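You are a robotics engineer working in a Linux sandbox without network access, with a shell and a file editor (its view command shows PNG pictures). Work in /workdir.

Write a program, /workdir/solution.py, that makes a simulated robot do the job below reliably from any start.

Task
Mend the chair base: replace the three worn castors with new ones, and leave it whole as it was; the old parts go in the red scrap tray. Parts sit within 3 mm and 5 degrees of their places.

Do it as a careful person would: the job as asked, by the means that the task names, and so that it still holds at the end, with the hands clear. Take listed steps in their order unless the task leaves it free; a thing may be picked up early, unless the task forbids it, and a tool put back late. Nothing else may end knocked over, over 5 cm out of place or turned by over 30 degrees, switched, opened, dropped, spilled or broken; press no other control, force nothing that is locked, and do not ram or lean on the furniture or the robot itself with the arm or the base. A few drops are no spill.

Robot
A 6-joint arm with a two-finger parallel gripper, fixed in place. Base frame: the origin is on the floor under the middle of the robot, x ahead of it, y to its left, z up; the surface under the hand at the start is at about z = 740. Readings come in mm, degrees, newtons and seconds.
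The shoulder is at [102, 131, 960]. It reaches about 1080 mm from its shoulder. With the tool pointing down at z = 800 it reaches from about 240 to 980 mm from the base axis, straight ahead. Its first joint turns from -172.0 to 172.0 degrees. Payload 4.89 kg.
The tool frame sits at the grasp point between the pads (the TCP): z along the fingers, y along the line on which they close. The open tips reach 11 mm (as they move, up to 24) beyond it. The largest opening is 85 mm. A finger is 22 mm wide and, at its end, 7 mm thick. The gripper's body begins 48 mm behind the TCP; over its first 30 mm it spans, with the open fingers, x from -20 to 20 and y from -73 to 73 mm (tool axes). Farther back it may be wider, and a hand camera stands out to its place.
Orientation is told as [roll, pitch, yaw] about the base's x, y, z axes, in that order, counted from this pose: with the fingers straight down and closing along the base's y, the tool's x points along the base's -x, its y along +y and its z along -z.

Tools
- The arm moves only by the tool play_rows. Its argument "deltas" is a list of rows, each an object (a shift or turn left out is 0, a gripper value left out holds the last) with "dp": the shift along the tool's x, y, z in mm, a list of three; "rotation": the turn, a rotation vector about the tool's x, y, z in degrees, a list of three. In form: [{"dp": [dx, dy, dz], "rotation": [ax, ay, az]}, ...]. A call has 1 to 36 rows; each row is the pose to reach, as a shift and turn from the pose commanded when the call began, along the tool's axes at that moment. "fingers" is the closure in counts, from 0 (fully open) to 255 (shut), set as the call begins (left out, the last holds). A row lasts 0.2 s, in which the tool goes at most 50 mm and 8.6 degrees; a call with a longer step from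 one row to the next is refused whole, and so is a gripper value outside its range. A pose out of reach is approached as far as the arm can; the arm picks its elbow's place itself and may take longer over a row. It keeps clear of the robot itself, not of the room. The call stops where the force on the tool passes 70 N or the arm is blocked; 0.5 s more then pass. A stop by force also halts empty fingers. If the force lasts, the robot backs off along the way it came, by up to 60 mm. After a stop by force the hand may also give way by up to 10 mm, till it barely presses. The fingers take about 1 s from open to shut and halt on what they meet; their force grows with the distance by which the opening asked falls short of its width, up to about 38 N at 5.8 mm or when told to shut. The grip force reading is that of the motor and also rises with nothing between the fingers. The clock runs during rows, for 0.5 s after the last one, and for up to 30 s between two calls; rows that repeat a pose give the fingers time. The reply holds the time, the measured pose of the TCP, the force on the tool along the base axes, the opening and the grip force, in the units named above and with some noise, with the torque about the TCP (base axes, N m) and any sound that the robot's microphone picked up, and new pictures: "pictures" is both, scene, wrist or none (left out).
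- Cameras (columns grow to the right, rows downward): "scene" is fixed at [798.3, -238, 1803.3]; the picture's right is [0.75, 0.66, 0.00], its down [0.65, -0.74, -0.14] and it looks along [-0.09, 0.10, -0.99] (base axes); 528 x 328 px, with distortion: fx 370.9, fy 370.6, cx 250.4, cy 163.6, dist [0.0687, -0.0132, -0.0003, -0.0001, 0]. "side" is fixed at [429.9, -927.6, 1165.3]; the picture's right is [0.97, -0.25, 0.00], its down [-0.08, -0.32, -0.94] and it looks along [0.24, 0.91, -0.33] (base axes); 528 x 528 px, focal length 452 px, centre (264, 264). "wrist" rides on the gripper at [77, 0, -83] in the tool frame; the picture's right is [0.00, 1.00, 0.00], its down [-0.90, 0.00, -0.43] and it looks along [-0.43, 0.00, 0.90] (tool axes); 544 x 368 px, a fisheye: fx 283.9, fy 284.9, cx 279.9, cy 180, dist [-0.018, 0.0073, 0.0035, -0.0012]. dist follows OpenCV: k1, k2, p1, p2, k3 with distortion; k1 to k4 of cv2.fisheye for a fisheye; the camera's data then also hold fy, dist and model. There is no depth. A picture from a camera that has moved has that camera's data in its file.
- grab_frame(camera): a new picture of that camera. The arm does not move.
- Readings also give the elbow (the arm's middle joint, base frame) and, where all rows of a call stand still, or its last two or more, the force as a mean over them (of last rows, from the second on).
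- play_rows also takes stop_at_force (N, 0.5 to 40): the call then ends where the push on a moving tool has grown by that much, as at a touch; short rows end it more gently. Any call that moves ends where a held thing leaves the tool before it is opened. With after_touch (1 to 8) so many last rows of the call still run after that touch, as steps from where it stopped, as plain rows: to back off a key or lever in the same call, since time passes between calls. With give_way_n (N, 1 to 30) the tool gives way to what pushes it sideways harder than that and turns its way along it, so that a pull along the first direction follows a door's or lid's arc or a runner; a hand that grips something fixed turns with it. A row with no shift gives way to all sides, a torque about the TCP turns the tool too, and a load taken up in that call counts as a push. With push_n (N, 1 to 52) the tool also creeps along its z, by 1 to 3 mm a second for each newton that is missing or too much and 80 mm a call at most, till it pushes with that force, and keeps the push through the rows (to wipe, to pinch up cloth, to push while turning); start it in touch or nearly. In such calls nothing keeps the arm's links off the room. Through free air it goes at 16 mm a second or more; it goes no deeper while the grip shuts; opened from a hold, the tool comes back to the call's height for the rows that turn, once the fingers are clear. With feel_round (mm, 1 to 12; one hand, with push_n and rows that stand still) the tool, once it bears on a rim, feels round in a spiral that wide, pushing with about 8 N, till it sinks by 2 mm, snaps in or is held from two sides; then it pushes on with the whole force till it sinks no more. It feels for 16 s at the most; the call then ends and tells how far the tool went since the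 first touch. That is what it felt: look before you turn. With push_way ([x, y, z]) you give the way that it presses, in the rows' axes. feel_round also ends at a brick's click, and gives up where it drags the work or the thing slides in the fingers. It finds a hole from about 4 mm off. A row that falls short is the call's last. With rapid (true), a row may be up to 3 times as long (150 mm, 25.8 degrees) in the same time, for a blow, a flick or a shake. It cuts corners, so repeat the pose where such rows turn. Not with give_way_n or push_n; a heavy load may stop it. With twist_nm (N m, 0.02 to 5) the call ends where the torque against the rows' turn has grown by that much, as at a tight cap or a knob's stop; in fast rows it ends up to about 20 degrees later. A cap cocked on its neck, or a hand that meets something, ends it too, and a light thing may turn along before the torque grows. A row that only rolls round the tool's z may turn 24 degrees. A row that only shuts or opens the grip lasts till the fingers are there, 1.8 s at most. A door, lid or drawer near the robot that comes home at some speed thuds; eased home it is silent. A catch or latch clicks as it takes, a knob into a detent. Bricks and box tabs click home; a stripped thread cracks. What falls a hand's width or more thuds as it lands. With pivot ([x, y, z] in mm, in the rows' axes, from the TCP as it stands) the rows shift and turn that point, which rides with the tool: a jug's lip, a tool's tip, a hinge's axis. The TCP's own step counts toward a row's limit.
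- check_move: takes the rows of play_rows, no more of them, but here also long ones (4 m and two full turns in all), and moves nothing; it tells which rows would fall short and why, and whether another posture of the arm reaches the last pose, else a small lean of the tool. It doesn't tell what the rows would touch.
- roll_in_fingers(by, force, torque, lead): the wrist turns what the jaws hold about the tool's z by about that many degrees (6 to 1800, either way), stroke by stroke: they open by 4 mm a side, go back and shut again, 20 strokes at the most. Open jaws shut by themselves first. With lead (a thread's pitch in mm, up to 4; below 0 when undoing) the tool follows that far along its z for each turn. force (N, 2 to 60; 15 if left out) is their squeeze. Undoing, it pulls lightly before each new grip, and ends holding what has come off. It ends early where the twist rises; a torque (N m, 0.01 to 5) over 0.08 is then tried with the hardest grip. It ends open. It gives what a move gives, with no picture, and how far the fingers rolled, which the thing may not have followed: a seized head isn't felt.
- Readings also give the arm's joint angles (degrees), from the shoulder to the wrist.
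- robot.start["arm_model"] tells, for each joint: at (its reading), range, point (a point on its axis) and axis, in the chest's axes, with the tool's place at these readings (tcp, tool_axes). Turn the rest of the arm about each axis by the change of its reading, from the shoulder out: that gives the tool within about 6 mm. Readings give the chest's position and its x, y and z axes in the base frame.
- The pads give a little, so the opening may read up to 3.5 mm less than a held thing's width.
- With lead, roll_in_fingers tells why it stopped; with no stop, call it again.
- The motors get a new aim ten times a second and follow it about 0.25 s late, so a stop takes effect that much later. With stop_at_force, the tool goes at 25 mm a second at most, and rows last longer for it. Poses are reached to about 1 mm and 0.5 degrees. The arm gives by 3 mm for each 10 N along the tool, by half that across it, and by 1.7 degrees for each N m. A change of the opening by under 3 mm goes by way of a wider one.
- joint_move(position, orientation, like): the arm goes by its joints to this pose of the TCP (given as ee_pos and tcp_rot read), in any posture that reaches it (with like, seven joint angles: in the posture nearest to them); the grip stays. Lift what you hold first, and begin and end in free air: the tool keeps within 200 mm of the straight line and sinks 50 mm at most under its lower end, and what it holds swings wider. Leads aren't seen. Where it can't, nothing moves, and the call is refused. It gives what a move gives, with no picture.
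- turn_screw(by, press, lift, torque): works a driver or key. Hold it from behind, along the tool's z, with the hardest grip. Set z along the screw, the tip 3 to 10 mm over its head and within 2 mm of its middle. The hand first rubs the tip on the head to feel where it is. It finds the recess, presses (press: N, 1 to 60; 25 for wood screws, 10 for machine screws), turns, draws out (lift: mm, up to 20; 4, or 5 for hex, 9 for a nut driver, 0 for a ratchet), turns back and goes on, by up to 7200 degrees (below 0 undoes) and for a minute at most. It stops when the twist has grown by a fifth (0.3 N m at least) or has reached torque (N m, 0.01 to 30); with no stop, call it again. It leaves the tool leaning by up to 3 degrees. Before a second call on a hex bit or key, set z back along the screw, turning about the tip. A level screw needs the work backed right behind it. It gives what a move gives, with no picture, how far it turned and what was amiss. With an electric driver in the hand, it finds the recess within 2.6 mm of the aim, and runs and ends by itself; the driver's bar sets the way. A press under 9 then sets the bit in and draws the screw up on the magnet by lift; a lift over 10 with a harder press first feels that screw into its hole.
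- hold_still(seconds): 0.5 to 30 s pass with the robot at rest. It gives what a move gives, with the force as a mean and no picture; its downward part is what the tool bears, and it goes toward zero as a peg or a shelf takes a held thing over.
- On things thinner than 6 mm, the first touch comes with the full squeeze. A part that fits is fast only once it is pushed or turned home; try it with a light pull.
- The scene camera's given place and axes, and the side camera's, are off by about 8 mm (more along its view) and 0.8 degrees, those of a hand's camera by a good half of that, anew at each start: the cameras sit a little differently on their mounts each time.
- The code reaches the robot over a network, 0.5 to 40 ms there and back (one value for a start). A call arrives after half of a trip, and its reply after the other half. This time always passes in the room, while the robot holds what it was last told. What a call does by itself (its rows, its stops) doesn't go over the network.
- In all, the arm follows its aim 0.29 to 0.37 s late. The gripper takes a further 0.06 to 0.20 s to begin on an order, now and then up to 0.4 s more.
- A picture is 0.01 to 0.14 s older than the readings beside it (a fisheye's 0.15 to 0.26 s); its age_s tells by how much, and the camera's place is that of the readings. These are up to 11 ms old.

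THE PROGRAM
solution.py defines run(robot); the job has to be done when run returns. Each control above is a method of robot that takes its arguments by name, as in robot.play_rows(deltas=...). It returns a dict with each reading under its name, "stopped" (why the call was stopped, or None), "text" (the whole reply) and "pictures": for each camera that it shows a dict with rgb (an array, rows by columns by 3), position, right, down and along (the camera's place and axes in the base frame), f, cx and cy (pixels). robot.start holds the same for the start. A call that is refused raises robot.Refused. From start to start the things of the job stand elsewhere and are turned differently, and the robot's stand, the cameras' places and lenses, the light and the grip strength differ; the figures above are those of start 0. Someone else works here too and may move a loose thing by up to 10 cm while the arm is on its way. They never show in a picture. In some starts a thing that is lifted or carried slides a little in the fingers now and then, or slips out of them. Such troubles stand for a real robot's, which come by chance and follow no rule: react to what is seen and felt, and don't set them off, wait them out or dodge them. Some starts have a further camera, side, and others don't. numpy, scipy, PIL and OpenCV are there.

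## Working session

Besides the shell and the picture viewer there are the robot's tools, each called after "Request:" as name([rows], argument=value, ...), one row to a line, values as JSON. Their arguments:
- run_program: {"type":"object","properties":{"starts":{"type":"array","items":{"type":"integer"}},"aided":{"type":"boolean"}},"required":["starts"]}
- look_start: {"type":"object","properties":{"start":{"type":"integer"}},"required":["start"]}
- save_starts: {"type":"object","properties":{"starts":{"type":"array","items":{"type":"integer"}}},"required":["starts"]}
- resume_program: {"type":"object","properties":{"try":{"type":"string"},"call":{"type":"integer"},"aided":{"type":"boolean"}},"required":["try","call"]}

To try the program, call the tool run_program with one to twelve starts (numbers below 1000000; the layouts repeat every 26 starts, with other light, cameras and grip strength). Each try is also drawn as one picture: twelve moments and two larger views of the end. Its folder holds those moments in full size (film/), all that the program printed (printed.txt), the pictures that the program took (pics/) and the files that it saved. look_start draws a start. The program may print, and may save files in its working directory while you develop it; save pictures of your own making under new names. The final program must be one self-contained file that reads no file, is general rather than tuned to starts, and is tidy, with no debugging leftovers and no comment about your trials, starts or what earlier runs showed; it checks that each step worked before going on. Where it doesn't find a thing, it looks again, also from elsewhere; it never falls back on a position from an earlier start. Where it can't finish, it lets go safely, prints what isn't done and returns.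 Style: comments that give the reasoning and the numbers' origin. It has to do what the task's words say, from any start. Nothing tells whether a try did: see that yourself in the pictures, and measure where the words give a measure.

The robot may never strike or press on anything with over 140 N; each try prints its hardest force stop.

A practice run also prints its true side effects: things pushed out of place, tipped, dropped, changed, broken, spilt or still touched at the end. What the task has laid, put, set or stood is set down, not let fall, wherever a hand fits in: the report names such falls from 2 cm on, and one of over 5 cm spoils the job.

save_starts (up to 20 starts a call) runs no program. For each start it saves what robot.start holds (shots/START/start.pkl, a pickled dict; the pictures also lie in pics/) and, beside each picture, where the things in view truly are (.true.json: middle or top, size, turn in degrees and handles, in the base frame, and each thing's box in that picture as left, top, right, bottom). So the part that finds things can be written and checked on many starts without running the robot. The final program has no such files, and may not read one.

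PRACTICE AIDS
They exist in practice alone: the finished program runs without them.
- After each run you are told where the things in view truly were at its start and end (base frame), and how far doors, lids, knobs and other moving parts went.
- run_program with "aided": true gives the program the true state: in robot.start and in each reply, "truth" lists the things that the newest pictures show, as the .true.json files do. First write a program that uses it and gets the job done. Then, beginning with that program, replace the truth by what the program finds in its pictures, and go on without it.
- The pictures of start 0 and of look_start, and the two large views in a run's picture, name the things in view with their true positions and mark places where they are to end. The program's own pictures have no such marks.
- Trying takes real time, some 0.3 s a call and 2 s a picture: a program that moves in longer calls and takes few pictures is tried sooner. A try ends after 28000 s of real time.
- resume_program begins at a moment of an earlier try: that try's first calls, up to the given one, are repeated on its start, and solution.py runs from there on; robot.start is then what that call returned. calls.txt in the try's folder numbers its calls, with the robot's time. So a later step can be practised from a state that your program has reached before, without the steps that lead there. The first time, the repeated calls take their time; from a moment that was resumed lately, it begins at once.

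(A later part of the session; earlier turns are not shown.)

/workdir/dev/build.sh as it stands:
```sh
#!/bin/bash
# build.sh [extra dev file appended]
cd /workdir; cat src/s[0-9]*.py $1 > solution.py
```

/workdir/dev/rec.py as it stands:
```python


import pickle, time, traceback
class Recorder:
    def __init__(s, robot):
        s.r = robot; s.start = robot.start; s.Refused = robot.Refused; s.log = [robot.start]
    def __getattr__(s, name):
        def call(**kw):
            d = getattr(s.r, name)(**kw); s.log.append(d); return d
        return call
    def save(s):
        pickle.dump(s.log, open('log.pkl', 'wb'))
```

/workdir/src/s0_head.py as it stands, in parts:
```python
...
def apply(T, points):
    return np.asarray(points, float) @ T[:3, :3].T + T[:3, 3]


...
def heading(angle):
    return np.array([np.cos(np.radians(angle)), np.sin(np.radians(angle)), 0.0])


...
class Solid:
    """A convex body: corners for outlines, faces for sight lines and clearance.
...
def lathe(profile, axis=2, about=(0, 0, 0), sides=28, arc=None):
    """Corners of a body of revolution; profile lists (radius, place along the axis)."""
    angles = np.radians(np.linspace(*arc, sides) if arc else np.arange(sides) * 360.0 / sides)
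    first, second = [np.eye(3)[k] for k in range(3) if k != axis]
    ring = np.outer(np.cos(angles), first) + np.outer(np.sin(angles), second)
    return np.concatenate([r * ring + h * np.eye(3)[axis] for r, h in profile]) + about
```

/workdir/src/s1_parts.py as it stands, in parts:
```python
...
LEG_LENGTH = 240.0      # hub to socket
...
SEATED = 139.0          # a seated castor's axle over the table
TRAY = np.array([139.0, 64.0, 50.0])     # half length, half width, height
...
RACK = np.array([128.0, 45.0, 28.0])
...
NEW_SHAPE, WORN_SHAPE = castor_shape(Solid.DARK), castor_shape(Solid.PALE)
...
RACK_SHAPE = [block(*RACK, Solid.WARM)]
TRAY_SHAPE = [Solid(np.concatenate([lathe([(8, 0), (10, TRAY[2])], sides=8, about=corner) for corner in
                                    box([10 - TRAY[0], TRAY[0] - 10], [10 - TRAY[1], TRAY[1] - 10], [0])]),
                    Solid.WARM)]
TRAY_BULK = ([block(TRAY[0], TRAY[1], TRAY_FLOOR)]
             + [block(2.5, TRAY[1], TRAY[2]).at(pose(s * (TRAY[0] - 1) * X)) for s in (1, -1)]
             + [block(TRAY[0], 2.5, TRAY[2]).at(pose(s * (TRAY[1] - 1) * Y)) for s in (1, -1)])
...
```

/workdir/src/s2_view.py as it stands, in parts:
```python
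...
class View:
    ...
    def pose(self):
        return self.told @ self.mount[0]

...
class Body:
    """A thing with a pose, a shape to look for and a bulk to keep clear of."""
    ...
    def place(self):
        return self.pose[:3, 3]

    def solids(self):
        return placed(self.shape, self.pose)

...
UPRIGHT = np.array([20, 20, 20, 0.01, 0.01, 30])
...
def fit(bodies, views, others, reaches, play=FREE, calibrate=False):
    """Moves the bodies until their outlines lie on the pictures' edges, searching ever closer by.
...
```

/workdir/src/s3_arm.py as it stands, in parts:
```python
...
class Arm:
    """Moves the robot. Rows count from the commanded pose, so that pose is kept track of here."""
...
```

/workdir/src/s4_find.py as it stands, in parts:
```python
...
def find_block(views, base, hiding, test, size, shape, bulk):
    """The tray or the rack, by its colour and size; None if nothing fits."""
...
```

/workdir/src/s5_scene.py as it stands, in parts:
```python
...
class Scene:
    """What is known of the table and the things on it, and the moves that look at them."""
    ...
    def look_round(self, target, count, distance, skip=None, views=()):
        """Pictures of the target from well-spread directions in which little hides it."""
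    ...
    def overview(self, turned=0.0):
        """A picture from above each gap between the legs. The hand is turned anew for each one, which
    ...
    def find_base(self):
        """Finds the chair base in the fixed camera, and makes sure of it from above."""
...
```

View /workdir/dev/a.png

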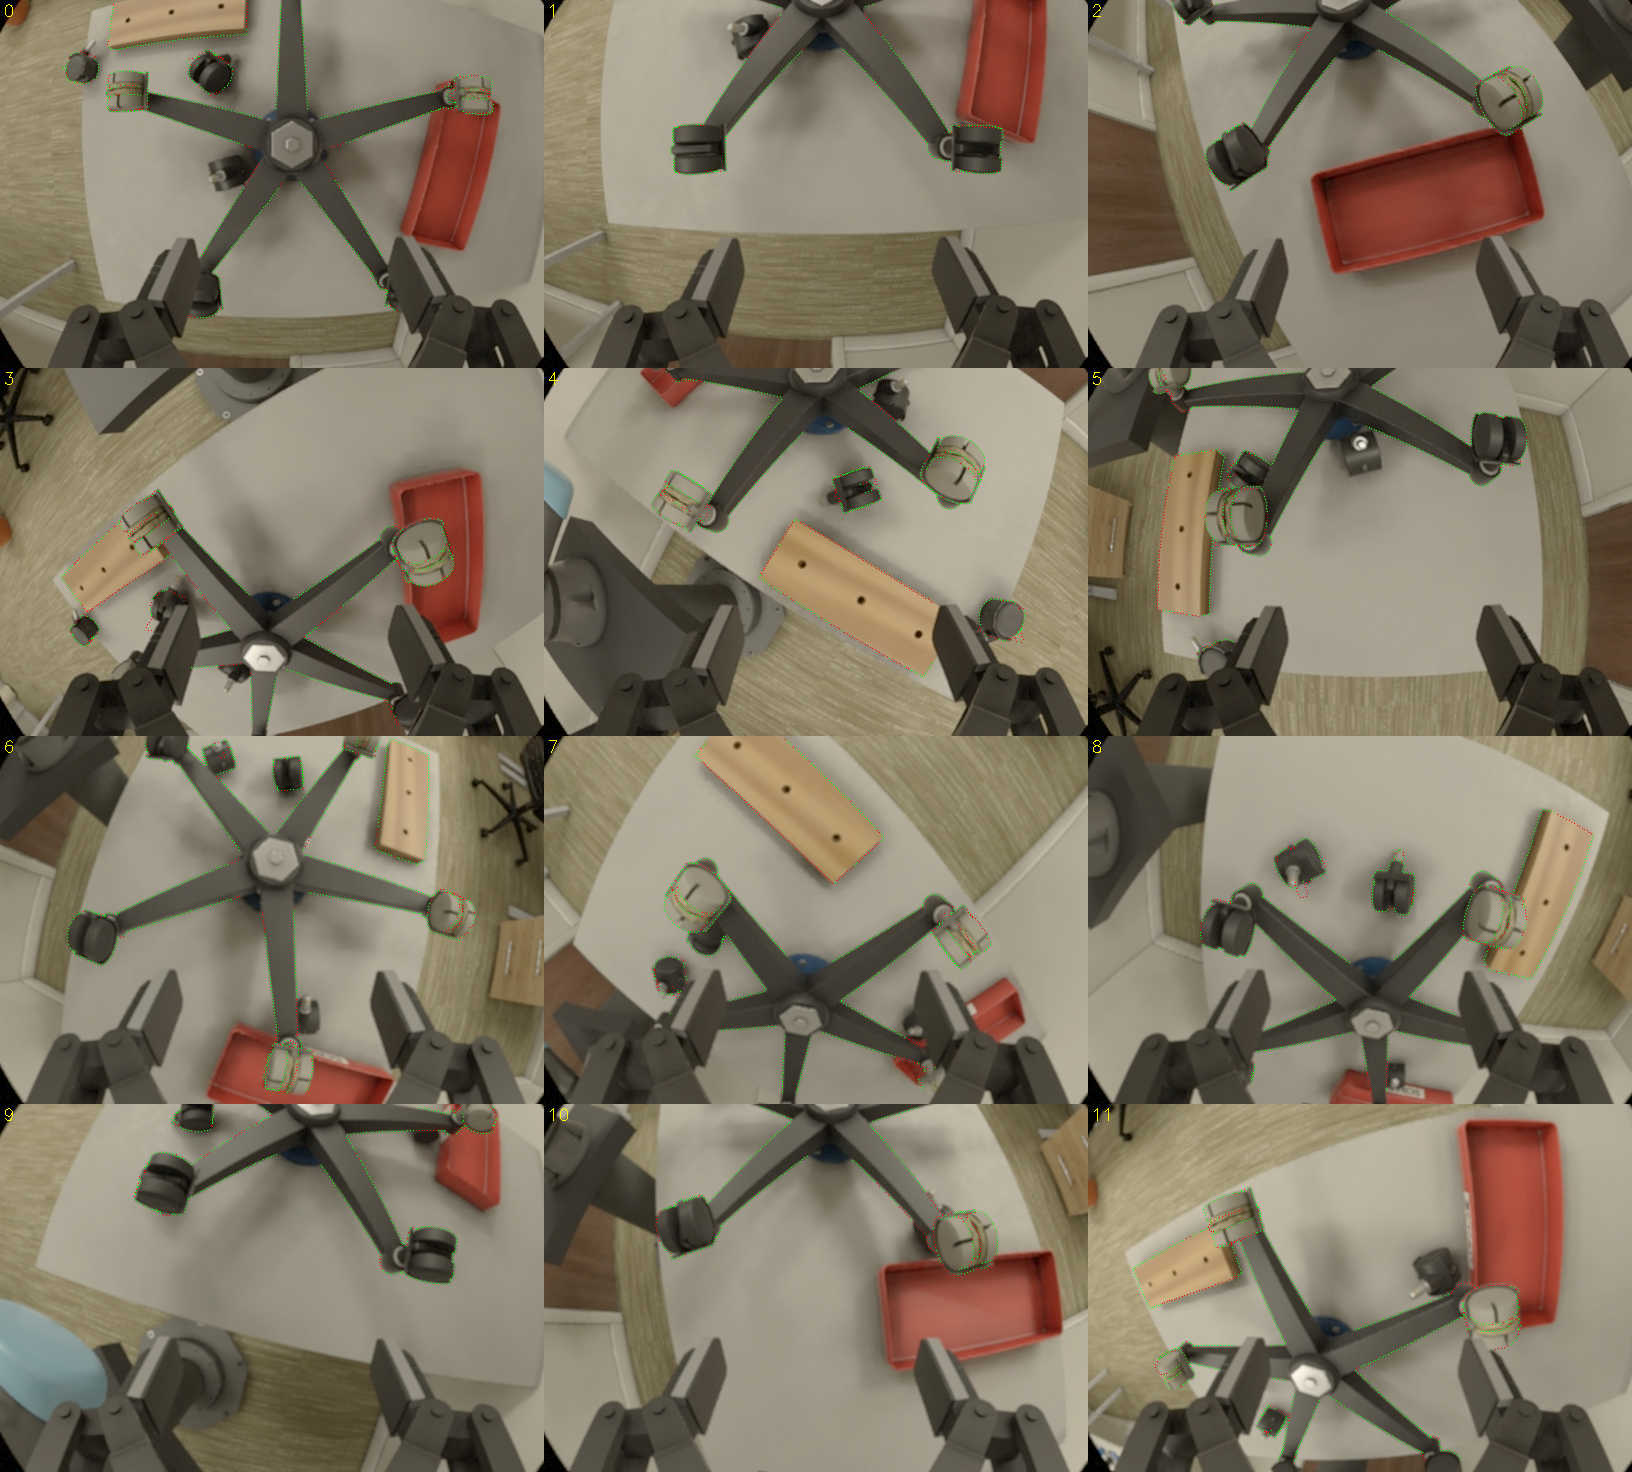

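```bash
cd /workdir/dev; cat rec.py > t_collect.py; cat >> t_collect.py <<'E'
def run(robot):
    robot = Recorder(robot); t0 = time.time()
    try:
        arm = Arm(robot); sc = Scene(arm)
        v = sc.find_base()
        V = [v] + sc.overview()
        fit([sc.base], V, [], (6, 4, 3, 2), UPRIGHT, True)
        for k in range(5):
            sc.castors.append(Body(pose(apply(sc.base.pose,LEG_LENGTH*heading(72*k)+SEATED*Z)), NEW_SHAPE, [Solid(lathe([(52,-40),(52,28)],sides=10))]))
        hid = sc.base.solids()
        sc.tray=find_block(V,sc.base,hid,is_red,TRAY,TRAY_SHAPE,TRAY_BULK); sc.rack=find_block(V,sc.base,hid,is_wood,RACK,RACK_SHAPE,None)
        T = {tuple(t['centre']): t for d in robot.log for t in d.get('truth', []) if t['name'] == 'castor' and t['centre'][2] < 840}
        loose = [Body(pose(np.array(c)+5*Z), NEW_SHAPE[:2], [Solid(lathe([(45,-25),(45,45)],sides=10))]) for c in T]
        sc.castors += loose
        for b in loose:
            sc.look_round(b.place, 4, 230, skip=b)
        near = min(sc.castors[:5], key=lambda c: np.linalg.norm(c.place[:2]))
        sc.look_round(near.place - 20 * Z, 3, 220, skip=near)
        print(time.time() - t0)
    finally:
        robot.save()
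E
./build.sh dev/t_collect.py
```

```text
(no output)
```

Request:
run_program(starts=[27,28,32,33,35,38,39,42], aided=true)

```text
start 27: the program ran to its end; ended at 79 s after 43 calls; force stops 0; side effects: none; picture: runs/009_start27/film.png
truly, at the start (base frame, mm): castor middle [437.0, -301.0, 762.0], turned 153.0 degrees; castor middle [387.0, -567.0, 763.0], turned -136.0 degrees; castor middle [749.0, -308.0, 862.0], turned -90.0 degrees; castor middle [749.0, -26.0, 862.0], turned -90.0 degrees; castor middle [600.0, -290.0, 778.0], turned 106.0 degrees; worn castor middle [315.0, -167.0, 862.0], turned -90.0 degrees; worn castor middle [481.0, -395.0, 862.0], turned -90.0 degrees; worn castor middle [481.0, 61.0, 862.0], turned -90.0 degrees; scrap tray top [589.0, 106.0, 744.0], turned 166.0 degrees; red scrap tray middle [589.0, 106.0, 765.0], turned 166.0 degrees
truly, at the end (base frame, mm): castor middle [437.0, -301.0, 762.0], turned 153.0 degrees; castor middle [387.0, -567.0, 763.0], turned -136.0 degrees; castor middle [749.0, -308.0, 862.0], turned -90.0 degrees; castor middle [749.0, -26.0, 862.0], turned -90.0 degrees; castor middle [600.0, -290.0, 778.0], turned 106.0 degrees; worn castor middle [315.0, -167.0, 862.0], turned -90.0 degrees; worn castor middle [481.0, -395.0, 862.0], turned -90.0 degrees; worn castor middle [481.0, 61.0, 862.0], turned -90.0 degrees; scrap tray top [589.0, 106.0, 744.0], turned 166.0 degrees; castor rack middle [322.0, -385.0, 754.0], turned -1.0 degrees
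102.35767245292664

start 28: the program ran to its end; ended at 99 s after 44 calls; force stops 0; side effects: none; picture: runs/009_start28/film.png
truly, at the start (base frame, mm): castor middle [653.0, -332.0, 762.0], turned 58.0 degrees; castor middle [764.0, -450.0, 762.0], turned -43.0 degrees; castor middle [949.0, -358.0, 862.0], turned -90.0 degrees; castor middle [949.0, -76.0, 862.0], turned -90.0 degrees; castor middle [752.0, -522.0, 778.0], turned 3.0 degrees; worn castor middle [515.0, -217.0, 862.0], turned -90.0 degrees; worn castor middle [681.0, -445.0, 862.0], turned -90.0 degrees; worn castor middle [681.0, 12.0, 862.0], turned -90.0 degrees; scrap tray top [639.0, 83.0, 744.0], turned 63.0 degrees; red scrap tray middle [639.0, 83.0, 765.0], turned 63.0 degrees
truly, at the end (base frame, mm): castor middle [653.0, -332.0, 762.0], turned 58.0 degrees; castor middle [764.0, -450.0, 762.0], turned -43.0 degrees; castor middle [949.0, -358.0, 862.0], turned -90.0 degrees; castor middle [949.0, -76.0, 862.0], turned -90.0 degrees; castor middle [752.0, -522.0, 778.0], turned 3.0 degrees; worn castor middle [515.0, -217.0, 862.0], turned -90.0 degrees; worn castor middle [681.0, -445.0, 862.0], turned -90.0 degrees; worn castor middle [681.0, 12.0, 862.0], turned -90.0 degrees; scrap tray top [639.0, 83.0, 744.0], turned 63.0 degrees; castor rack middle [550.0, -460.0, 754.0], turned 0.0 degrees; red scrap tray middle [639.0, 83.0, 765.0], turned 63.0 degrees
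116.76522374153137

start 32: the program ran to its end; ended at 95 s after 44 calls; force stops 0; side effects: none; picture: runs/009_start32/film.png
truly, at the start (base frame, mm): castor middle [765.0, -390.0, 778.0], turned -119.0 degrees; castor middle [426.0, -197.0, 784.0], turned 179.0 degrees; castor middle [849.0, -158.0, 862.0], turned -90.0 degrees; castor middle [849.0, 124.0, 862.0], turned -90.0 degrees; castor middle [471.0, -78.0, 763.0], turned 109.0 degrees; worn castor middle [415.0, -17.0, 862.0], turned -90.0 degrees; worn castor middle [581.0, -245.0, 862.0], turned -90.0 degrees; worn castor middle [581.0, 211.0, 862.0], turned -90.0 degrees; scrap tray top [568.0, 264.0, 744.0], turned 44.0 degrees; red scrap tray middle [568.0, 264.0, 765.0], turned 44.0 degrees
truly, at the end (base frame, mm): castor middle [765.0, -390.0, 778.0], turned -119.0 degrees; castor middle [426.0, -197.0, 784.0], turned 179.0 degrees; castor middle [849.0, -158.0, 862.0], turned -90.0 degrees; castor middle [849.0, 124.0, 862.0], turned -90.0 degrees; castor middle [471.0, -78.0, 763.0], turned 109.0 degrees; worn castor middle [415.0, -17.0, 862.0], turned -90.0 degrees; worn castor middle [581.0, -245.0, 862.0], turned -90.0 degrees; worn castor middle [581.0, 211.0, 862.0], turned -90.0 degrees; scrap tray top [568.0, 264.0, 744.0], turned 44.0 degrees; castor rack middle [451.0, -230.0, 754.0], turned -6.0 degrees; red scrap tray middle [568.0, 264.0, 765.0], turned 44.0 degrees
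113.68920516967773

start 33: the program ran to its end; ended at 97 s after 43 calls; force stops 0; side effects: none; picture: runs/009_start33/film.png
truly, at the start (base frame, mm): castor middle [346.0, 292.0, 778.0], turned 174.0 degrees; castor middle [773.0, 199.0, 773.0], turned -31.0 degrees; castor middle [348.0, 218.0, 862.0], turned 135.0 degrees; castor middle [548.0, 19.0, 862.0], turned 135.0 degrees; castor middle [428.0, 387.0, 762.0], turned 162.0 degrees; worn castor middle [755.0, 426.0, 862.0], turned 135.0 degrees; worn castor middle [477.0, 470.0, 862.0], turned 135.0 degrees; worn castor middle [799.0, 147.0, 862.0], turned 135.0 degrees; scrap tray top [890.0, 134.0, 744.0], turned -143.0 degrees; castor rack middle [559.0, 573.0, 754.0], turned -135.0 degrees
truly, at the end (base frame, mm): castor middle [346.0, 292.0, 778.0], turned 174.0 degrees; castor middle [773.0, 199.0, 773.0], turned -31.0 degrees; castor middle [348.0, 218.0, 862.0], turned 135.0 degrees; castor middle [548.0, 19.0, 862.0], turned 135.0 degrees; castor middle [428.0, 387.0, 762.0], turned 162.0 degrees; worn castor middle [755.0, 426.0, 862.0], turned 135.0 degrees; worn castor middle [477.0, 470.0, 862.0], turned 135.0 degrees; worn castor middle [799.0, 147.0, 862.0], turned 135.0 degrees; scrap tray top [890.0, 134.0, 744.0], turned -143.0 degrees
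117.62684512138367

start 35: the program crashed; ended at 18 s after 8 calls; force stops 0; side effects: none; picture: runs/009_start35/film.png
truly, at the start (base frame, mm): castor middle [327.0, -303.0, 763.0], turned -136.0 degrees; castor middle [561.0, -389.0, 773.0], turned -171.0 degrees; castor middle [799.0, -308.0, 862.0], turned -90.0 degrees; castor middle [799.0, -26.0, 862.0], turned -90.0 degrees; castor middle [582.0, -451.0, 763.0], turned -24.0 degrees; worn castor middle [365.0, -167.0, 862.0], turned -90.0 degrees; worn castor middle [531.0, -395.0, 862.0], turned -90.0 degrees; worn castor middle [531.0, 61.0, 862.0], turned -90.0 degrees; scrap tray top [584.0, 125.0, 744.0], turned -35.0 degrees; red scrap tray middle [584.0, 125.0, 765.0], turned -35.0 degrees
truly, at the end (base frame, mm): castor middle [327.0, -303.0, 763.0], turned -136.0 degrees; castor middle [561.0, -389.0, 773.0], turned -171.0 degrees; castor middle [799.0, -308.0, 862.0], turned -90.0 degrees; castor middle [799.0, -26.0, 862.0], turned -90.0 degrees; castor middle [582.0, -451.0, 763.0], turned -24.0 degrees; worn castor middle [365.0, -167.0, 862.0], turned -90.0 degrees; worn castor middle [531.0, -395.0, 862.0], turned -90.0 degrees; worn castor middle [531.0, 61.0, 862.0], turned -90.0 degrees; scrap tray top [584.0, 125.0, 744.0], turned -35.0 degrees; red scrap tray middle [584.0, 125.0, 765.0], turned -35.0 degrees
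Traceback (most recent call last):
  File "solution.py", line 1072, in run
    V = [v] + sc.overview()
              ~~~~~~~~~~~^^
  File "solution.py", line 1032, in overview
    views.append(self.look_from(tools, 4 * steep + abs(cameras[:, :3, 1] @ out) - 0.03 * self.effort(tools)))
                 ~~~~~~~~~~~~~~^^^^^^^^^^^^^^^^^^^^^^^^^^^^^^^^^^^^^^^^^^^^^^^^^^^^^^^^^^^^^^^^^^^^^^^^^^^^^
  File "solution.py", line 997, in look_from
    self.arm.go(way, speed=200)
    ~~~~~~~~~~~^^^^^^^^^^^^^^^^
  File "solution.py", line 650, in go
    raise Trouble(f'a move ended {distance:.0f} mm short ({self.stopped})')
<run_path>.Trouble: a move ended 18 mm short (stopped in row 15: the arm was blocked; the commanded pose is now the measured one)

start 38: the program ran to its end; ended at 89 s after 43 calls; force stops 0; side effects: none; picture: runs/009_start38/film.png
truly, at the start (base frame, mm): castor middle [434.0, -288.0, 763.0], turned 171.0 degrees; castor middle [736.0, -289.0, 762.0], turned 3.0 degrees; castor middle [899.0, -208.0, 862.0], turned -90.0 degrees; castor middle [899.0, 74.0, 862.0], turned -90.0 degrees; castor middle [524.0, -332.0, 781.0], turned -161.0 degrees; worn castor middle [465.0, -67.0, 862.0], turned -90.0 degrees; worn castor middle [631.0, -295.0, 862.0], turned -90.0 degrees; worn castor middle [631.0, 161.0, 862.0], turned -90.0 degrees; scrap tray top [553.0, 163.0, 744.0], turned -77.0 degrees; castor rack middle [548.0, -218.0, 754.0], turned 8.0 degrees
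truly, at the end (base frame, mm): castor middle [434.0, -288.0, 763.0], turned 171.0 degrees; castor middle [736.0, -289.0, 762.0], turned 3.0 degrees; castor middle [899.0, -208.0, 862.0], turned -90.0 degrees; castor middle [899.0, 74.0, 862.0], turned -90.0 degrees; castor middle [524.0, -332.0, 781.0], turned -161.0 degrees; worn castor middle [465.0, -67.0, 862.0], turned -90.0 degrees; worn castor middle [631.0, -295.0, 862.0], turned -90.0 degrees; worn castor middle [631.0, 161.0, 862.0], turned -90.0 degrees; scrap tray top [553.0, 163.0, 744.0], turned -77.0 degrees; castor rack middle [548.0, -218.0, 754.0], turned 8.0 degrees; red scrap tray middle [553.0, 163.0, 765.0], turned -77.0 degrees
109.30397510528564

start 39: the program ran to its end; ended at 84 s after 44 calls; force stops 0; side effects: none; picture: runs/009_start39/film.png
truly, at the start (base frame, mm): castor middle [826.0, -183.0, 762.0], turned 135.0 degrees; castor middle [587.0, -229.0, 778.0], turned -4.0 degrees; castor middle [899.0, -308.0, 862.0], turned -90.0 degrees; castor middle [899.0, -26.0, 862.0], turned -90.0 degrees; castor middle [455.0, -457.0, 784.0], turned -129.0 degrees; worn castor middle [465.0, -167.0, 862.0], turned -90.0 degrees; worn castor middle [631.0, -395.0, 862.0], turned -90.0 degrees; worn castor middle [631.0, 61.0, 862.0], turned -90.0 degrees; scrap tray top [622.0, 131.0, 744.0], turned 90.0 degrees; castor rack middle [493.0, -428.0, 754.0], turned -1.0 degrees
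truly, at the end (base frame, mm): castor middle [826.0, -183.0, 762.0], turned 135.0 degrees; castor middle [587.0, -229.0, 778.0], turned -4.0 degrees; castor middle [899.0, -308.0, 862.0], turned -90.0 degrees; castor middle [899.0, -26.0, 862.0], turned -90.0 degrees; castor middle [455.0, -457.0, 784.0], turned -129.0 degrees; worn castor middle [465.0, -167.0, 862.0], turned -90.0 degrees; worn castor middle [631.0, -395.0, 862.0], turned -90.0 degrees; worn castor middle [631.0, 61.0, 862.0], turned -90.0 degrees; scrap tray top [622.0, 131.0, 744.0], turned 90.0 degrees; castor rack middle [493.0, -428.0, 754.0], turned -1.0 degrees
108.9320285320282

start 42: the program ran to its end; ended at 79 s after 43 calls; force stops 0; side effects: none; picture: runs/009_start42/film.png
truly, at the start (base frame, mm): castor middle [601.0, -441.0, 762.0], turned 164.0 degrees; castor middle [631.0, -245.0, 773.0], turned 82.0 degrees; castor middle [799.0, -258.0, 862.0], turned -90.0 degrees; castor middle [799.0, 24.0, 862.0], turned -90.0 degrees; castor middle [409.0, -335.0, 781.0], turned 2.0 degrees; worn castor middle [365.0, -117.0, 862.0], turned -90.0 degrees; worn castor middle [531.0, -345.0, 862.0], turned -90.0 degrees; worn castor middle [531.0, 111.0, 862.0], turned -90.0 degrees; scrap tray top [613.0, 73.0, 744.0], turned -2.0 degrees; red scrap tray middle [613.0, 73.0, 765.0], turned -2.0 degrees
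truly, at the end (base frame, mm): castor middle [601.0, -441.0, 762.0], turned 164.0 degrees; castor middle [631.0, -245.0, 773.0], turned 82.0 degrees; castor middle [799.0, -258.0, 862.0], turned -90.0 degrees; castor middle [799.0, 24.0, 862.0], turned -90.0 degrees; castor middle [409.0, -335.0, 781.0], turned 2.0 degrees; worn castor middle [365.0, -117.0, 862.0], turned -90.0 degrees; worn castor middle [531.0, -345.0, 862.0], turned -90.0 degrees; worn castor middle [531.0, 111.0, 862.0], turned -90.0 degrees; scrap tray top [613.0, 73.0, 744.0], turned -2.0 degrees; castor rack middle [373.0, -291.0, 754.0], turned 1.0 degrees; red scrap tray middle [613.0, 73.0, 765.0], turned -2.0 degrees
107.50239634513855
```

```bash
cd /workdir && ls && cat src/s0_head.py src/s1_parts.py
```

```text
dev
pics
runs
shots
solution.py
src
start0
import functools
import itertools

import cv2
import numpy as np
from scipy.spatial import ConvexHull
from scipy.spatial.transform import Rotation

X, Y, Z = np.eye(3)


# ---------------------------------------------------------------- poses
# A pose is a 4 x 4 matrix; lengths are mm and angles degrees throughout.

def unit(v):
    v = np.asarray(v, float)
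    return v / (np.linalg.norm(v, axis=-1, keepdims=True) + 1e-12)


def turn(vector):
    """The rotation matrix of a rotation vector."""
    return Rotation.from_rotvec(np.radians(vector)).as_matrix()


def turn_of(matrix):
    """The rotation vector of a rotation matrix."""
    return np.degrees(Rotation.from_matrix(matrix).as_rotvec())


def pose(place=(0, 0, 0), axes=np.eye(3)):
    T = np.eye(4)
    T[:3, :3], T[:3, 3] = axes, place
    return T


def inverse(T):
    return pose(-T[:3, :3].T @ T[:3, 3], T[:3, :3].T)


def apply(T, points):
    return np.asarray(points, float) @ T[:3, :3].T + T[:3, 3]


def shifted(T, by):
    return pose(T[:3, 3] + by, T[:3, :3])


def nudged(T, step):
    """T after a shift step[:3] and a turn step[3:] about its own origin, both in the outer axes."""
    return pose(T[:3, 3] + step[:3], turn(step[3:]) @ T[:3, :3])


def apart(A, B):
    """Distance and angle between two poses."""
    return np.linalg.norm(A[:3, 3] - B[:3, 3]), np.linalg.norm(turn_of(A[:3, :3].T @ B[:3, :3]))


def heading(angle):
    return np.array([np.cos(np.radians(angle)), np.sin(np.radians(angle)), 0.0])


def bearing(v):
    return np.degrees(np.arctan2(v[1], v[0]))


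def wrapped(angle):
    return (angle + 180.0) % 360.0 - 180.0


# ---------------------------------------------------------------- solids

class Solid:
    """A convex body: corners for outlines, faces for sight lines and clearance.

    tone tells how its outline shows: DARK (black plastic) gets brighter outwards, WARM (red or
    wood) gets bluer outwards, PALE may go either way; None only hides things or is in the way.
    """
    DARK, PALE, WARM = 1, 2, 3

    def __init__(self, corners, tone=None, faces=None):
        self.corners, self.tone = np.asarray(corners, float), tone
        if faces is None:
            faces = ConvexHull(self.corners).equations
            faces = faces[np.unique(faces.round(3) + 0.0, axis=0, return_index=True)[1]]
        self.faces = faces
        self.low, self.high = self.corners.min(0), self.corners.max(0)
        self.middle = (self.low + self.high) / 2
        self.radius = np.linalg.norm(self.corners - self.middle, axis=1).max()

    def at(self, T):
        normals = self.faces[:, :3] @ T[:3, :3].T
        return Solid(apply(T, self.corners), self.tone,
                     np.column_stack([normals, self.faces[:, 3] - normals @ T[:3, 3]]))

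    def distance(self, points):
        """Never more than the true distance; below zero inside."""
        return (points @ self.faces[:, :3].T + self.faces[:, 3]).max(-1)

    def entry(self, eye, rays):
        """How far each unit ray from eye runs before it enters; inf where it passes by."""
        out = np.full(len(rays), np.inf)
        to = self.middle - eye
        along = rays @ to
        near = np.flatnonzero((to @ to - along ** 2 < self.radius ** 2) & (along > -self.radius))
        if len(near):
            slope = rays[near] @ self.faces[:, :3].T
            slope[slope == 0] = 1e-12
            t = -(self.faces[:, :3] @ eye + self.faces[:, 3]) / slope
            enter = np.where(slope < 0, t, -np.inf).max(1)
            leave = np.where(slope > 0, t, np.inf).min(1)
            out[near] = np.where((enter < leave) & (leave > 0), enter, np.inf)
        return out


def placed(solids, T):
    return [s.at(T) for s in solids]


def first_hit(solids, eye, rays):
    out = np.full(len(rays), np.inf)
    for s in solids:
        out = np.minimum(out, s.entry(eye, rays))
    return out


def box(xs, ys, zs):
    return np.array(list(itertools.product(xs, ys, zs)), float)


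def lathe(profile, axis=2, about=(0, 0, 0), sides=28, arc=None):
    """Corners of a body of revolution; profile lists (radius, place along the axis)."""
    angles = np.radians(np.linspace(*arc, sides) if arc else np.arange(sides) * 360.0 / sides)
    first, second = [np.eye(3)[k] for k in range(3) if k != axis]
    ring = np.outer(np.cos(angles), first) + np.outer(np.sin(angles), second)
    return np.concatenate([r * ring + h * np.eye(3)[axis] for r, h in profile]) + about


# ---------------------------------------------------------------- the parts
# Dimensions come from fitting these shapes to calibrated close-up pictures.

TABLE = 740.0           # the task's rough height of the surface; the survey measures it
STEM_X = 18.0           # a castor's frame: origin mid-axle, y along the axle, stem towards -z
STEM_TIP = np.array([STEM_X, 0, -58.0])
CASTOR_WIDTH = 46.0     # across the wheels' faces
STEM_DEPTH = 21.5       # how far the stem goes into its socket
LEG_LENGTH = 240.0      # hub to socket
SOCKET_TOP = 102.5      # over the table
SEATED = 139.0          # a seated castor's axle over the table
TRAY = np.array([139.0, 64.0, 50.0])     # half length, half width, height
TRAY_FLOOR = 4.0
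RACK = np.array([128.0, 45.0, 28.0])
# A castor with a level axle rests at these tilts from stem-down, with its axle this high.
RESTS = {42.3: 34.5, 71.0: 29.4, 117.0: 25.3, 146.0: 25.0}


def castor_shape(tone):
    wheel = [(24.8, 7.9), (24.8, 20.2), (23.3, 21.5), (16.0, 23.2)]
    web = np.concatenate([lathe([(4.8, -22), (4.8, 6)], about=(23.7, 0, 0), sides=8),
                          lathe([(18.6, -4.5), (18.6, 4.5)], axis=1, sides=12)])
    return [Solid(lathe(wheel, axis=1, sides=24), tone),
            Solid(lathe([(r, -y) for r, y in wheel], axis=1, sides=24), tone),
            Solid(lathe([(29.4, -22.8), (29.4, 22.8)], axis=1, sides=13, arc=(184.7, 355.3)), tone),
            Solid(web, tone),
            Solid(lathe([(9.6, -35), (9.6, -22)], about=(STEM_X, 0, 0), sides=14), tone),
            Solid(lathe([(5.4, -35), (5.4, -56), (3.9, -58)], about=(STEM_X, 0, 0), sides=12), Solid.PALE)]


NEW_SHAPE, WORN_SHAPE = castor_shape(Solid.DARK), castor_shape(Solid.PALE)
# A castor as an obstacle: wheels with hood, neck, stem.
CASTOR_BULK = [Solid(np.concatenate([lathe([(25.5, -23), (25.5, 23)], axis=1, sides=14),
                                     lathe([(30, -23), (30, 23)], axis=1, sides=8, arc=(184, 356))])),
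               Solid(lathe([(10, -36), (10, -12)], about=(STEM_X, 0, 0), sides=8)),
               Solid(lathe([(6, -36), (6, -58)], about=(STEM_X, 0, 0), sides=6))]


def base_shape():
    leg = np.concatenate([box([30], [-21.7, 21.7], [31.3, 73.8]), box([230], [-12.4, 12.4], [76.6, 94.0])])
    boss = lathe([(15.8, 71.6), (15.8, SOCKET_TOP - 0.3)], about=(LEG_LENGTH, 0, 0), sides=18)
    star = [Solid(c, Solid.DARK).at(pose(axes=turn(72 * k * Z))) for k in range(5) for c in (leg, boss)]
    return star + [Solid(lathe([(39, 0), (39, 92), (30, 102)], sides=12)),
                   Solid(lathe([(62, 0), (62, 13)], sides=16))]


def block(half_length, half_width, height, tone=None):
    return Solid(box([-half_length, half_length], [-half_width, half_width], [0, height]), tone)


BASE_SHAPE = base_shape()
RACK_SHAPE = [block(*RACK, Solid.WARM)]
TRAY_SHAPE = [Solid(np.concatenate([lathe([(8, 0), (10, TRAY[2])], sides=8, about=corner) for corner in
                                    box([10 - TRAY[0], TRAY[0] - 10], [10 - TRAY[1], TRAY[1] - 10], [0])]),
                    Solid.WARM)]
TRAY_BULK = ([block(TRAY[0], TRAY[1], TRAY_FLOOR)]
             + [block(2.5, TRAY[1], TRAY[2]).at(pose(s * (TRAY[0] - 1) * X)) for s in (1, -1)]
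             + [block(TRAY[0], 2.5, TRAY[2]).at(pose(s * (TRAY[1] - 1) * Y)) for s in (1, -1)])
# The bright bush round a socket's 14 mm hole, seen once the socket is empty.
HOLE_SHAPE = [Solid(lathe([(7.0, -0.05), (7.0, 0)], sides=24), Solid.DARK)]


# ---------------------------------------------------------------- the hand

OPEN = 85.0


@functools.lru_cache(maxsize=None)
def finger_shapes(width):
    """The two fingers at an opening, in the tool frame. Each rides on a 57.5 mm parallelogram."""
    half = width / 2
    swing = np.arcsin((half - 5.7) / 57.5)
    joint = np.array([half + 7.5, 57.5 * np.cos(swing) - 77.5])
    crank = 0.575 - swing
    elbow = np.array([30.6 + 31.7 * np.cos(crank), -83.5 + 31.7 * np.sin(crank)])
    knuckle = joint + (18, -6.5)

    def link(ends, half_x, radius):
        return np.concatenate([lathe([(radius, -half_x), (radius, half_x)], axis=0, sides=8, about=(0, *e))
                               for e in ends])

    one = [box([-11, 11], [half, half + 7.5], [joint[1] + 7, joint[1] + 44.5]),
           box([-8, 8], [half + 4, half + 13], [joint[1], joint[1] + 38]),
           link([joint, (13.2, -77.5)], 19.5, 6.2),
           link([joint, knuckle, elbow, (30.6, -83.5)], 14.5, 6.5)]
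    return [Solid(c * (1, side, 1)) for side in (1, -1) for c in one]


PALM = [Solid(np.concatenate([box([-19, 19], [-20, 20], [-63]), box([-19, 19], [-43, 43], [-80, -100])])),
        Solid(box([-57, -36], [-15, 15], [-120, -76]))]
CAMERA_CUBE = Solid(box([-14, 14], [-14, 14], [-14, 14])).at(pose((83, 0, -95.5), turn(-25.5 * Y)))


def skin(solids, gap):
    """Points over the solids' surfaces, about gap apart, corners first."""
    out = []
    for s in solids:
        triangles = s.corners[ConvexHull(s.corners).simplices]
        shares = np.array([(a, b, 12 - a - b) for a in range(13) for b in range(13 - a)]) / 12
        points = np.concatenate([s.corners, (shares @ triangles).reshape(-1, 3)])
        while len(points):
            out.append(points[0])
            points = points[np.linalg.norm(points - points[0], axis=1) > gap]
    return np.array(out)


def balls(points, radius):
    return np.column_stack([points, np.full(len(points), float(radius))])


@functools.lru_cache(maxsize=None)
def hand_balls(width):
    """The hand as balls (x, y, z, radius) in the tool frame: fine at the tips, coarse further back."""
    fingers = finger_shapes(width)
    body = [(0, 0, z) for z in range(-120, -290, -20)]
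    return np.concatenate([balls(skin(fingers[0::4] + fingers[1::4], 7), 0),
                           balls(skin(fingers[2::4] + fingers[3::4], 11), 1.5),
                           balls(skin(PALM + [CAMERA_CUBE], 13), 2),
                           balls(body, 41), balls([(45, 0, -116), (60, 0, -108)], 10),
                           balls(lathe([(26, -98)], sides=8), 14)])


CASTOR_SKIN = skin(NEW_SHAPE[:3] + NEW_SHAPE[4:], 7)
```

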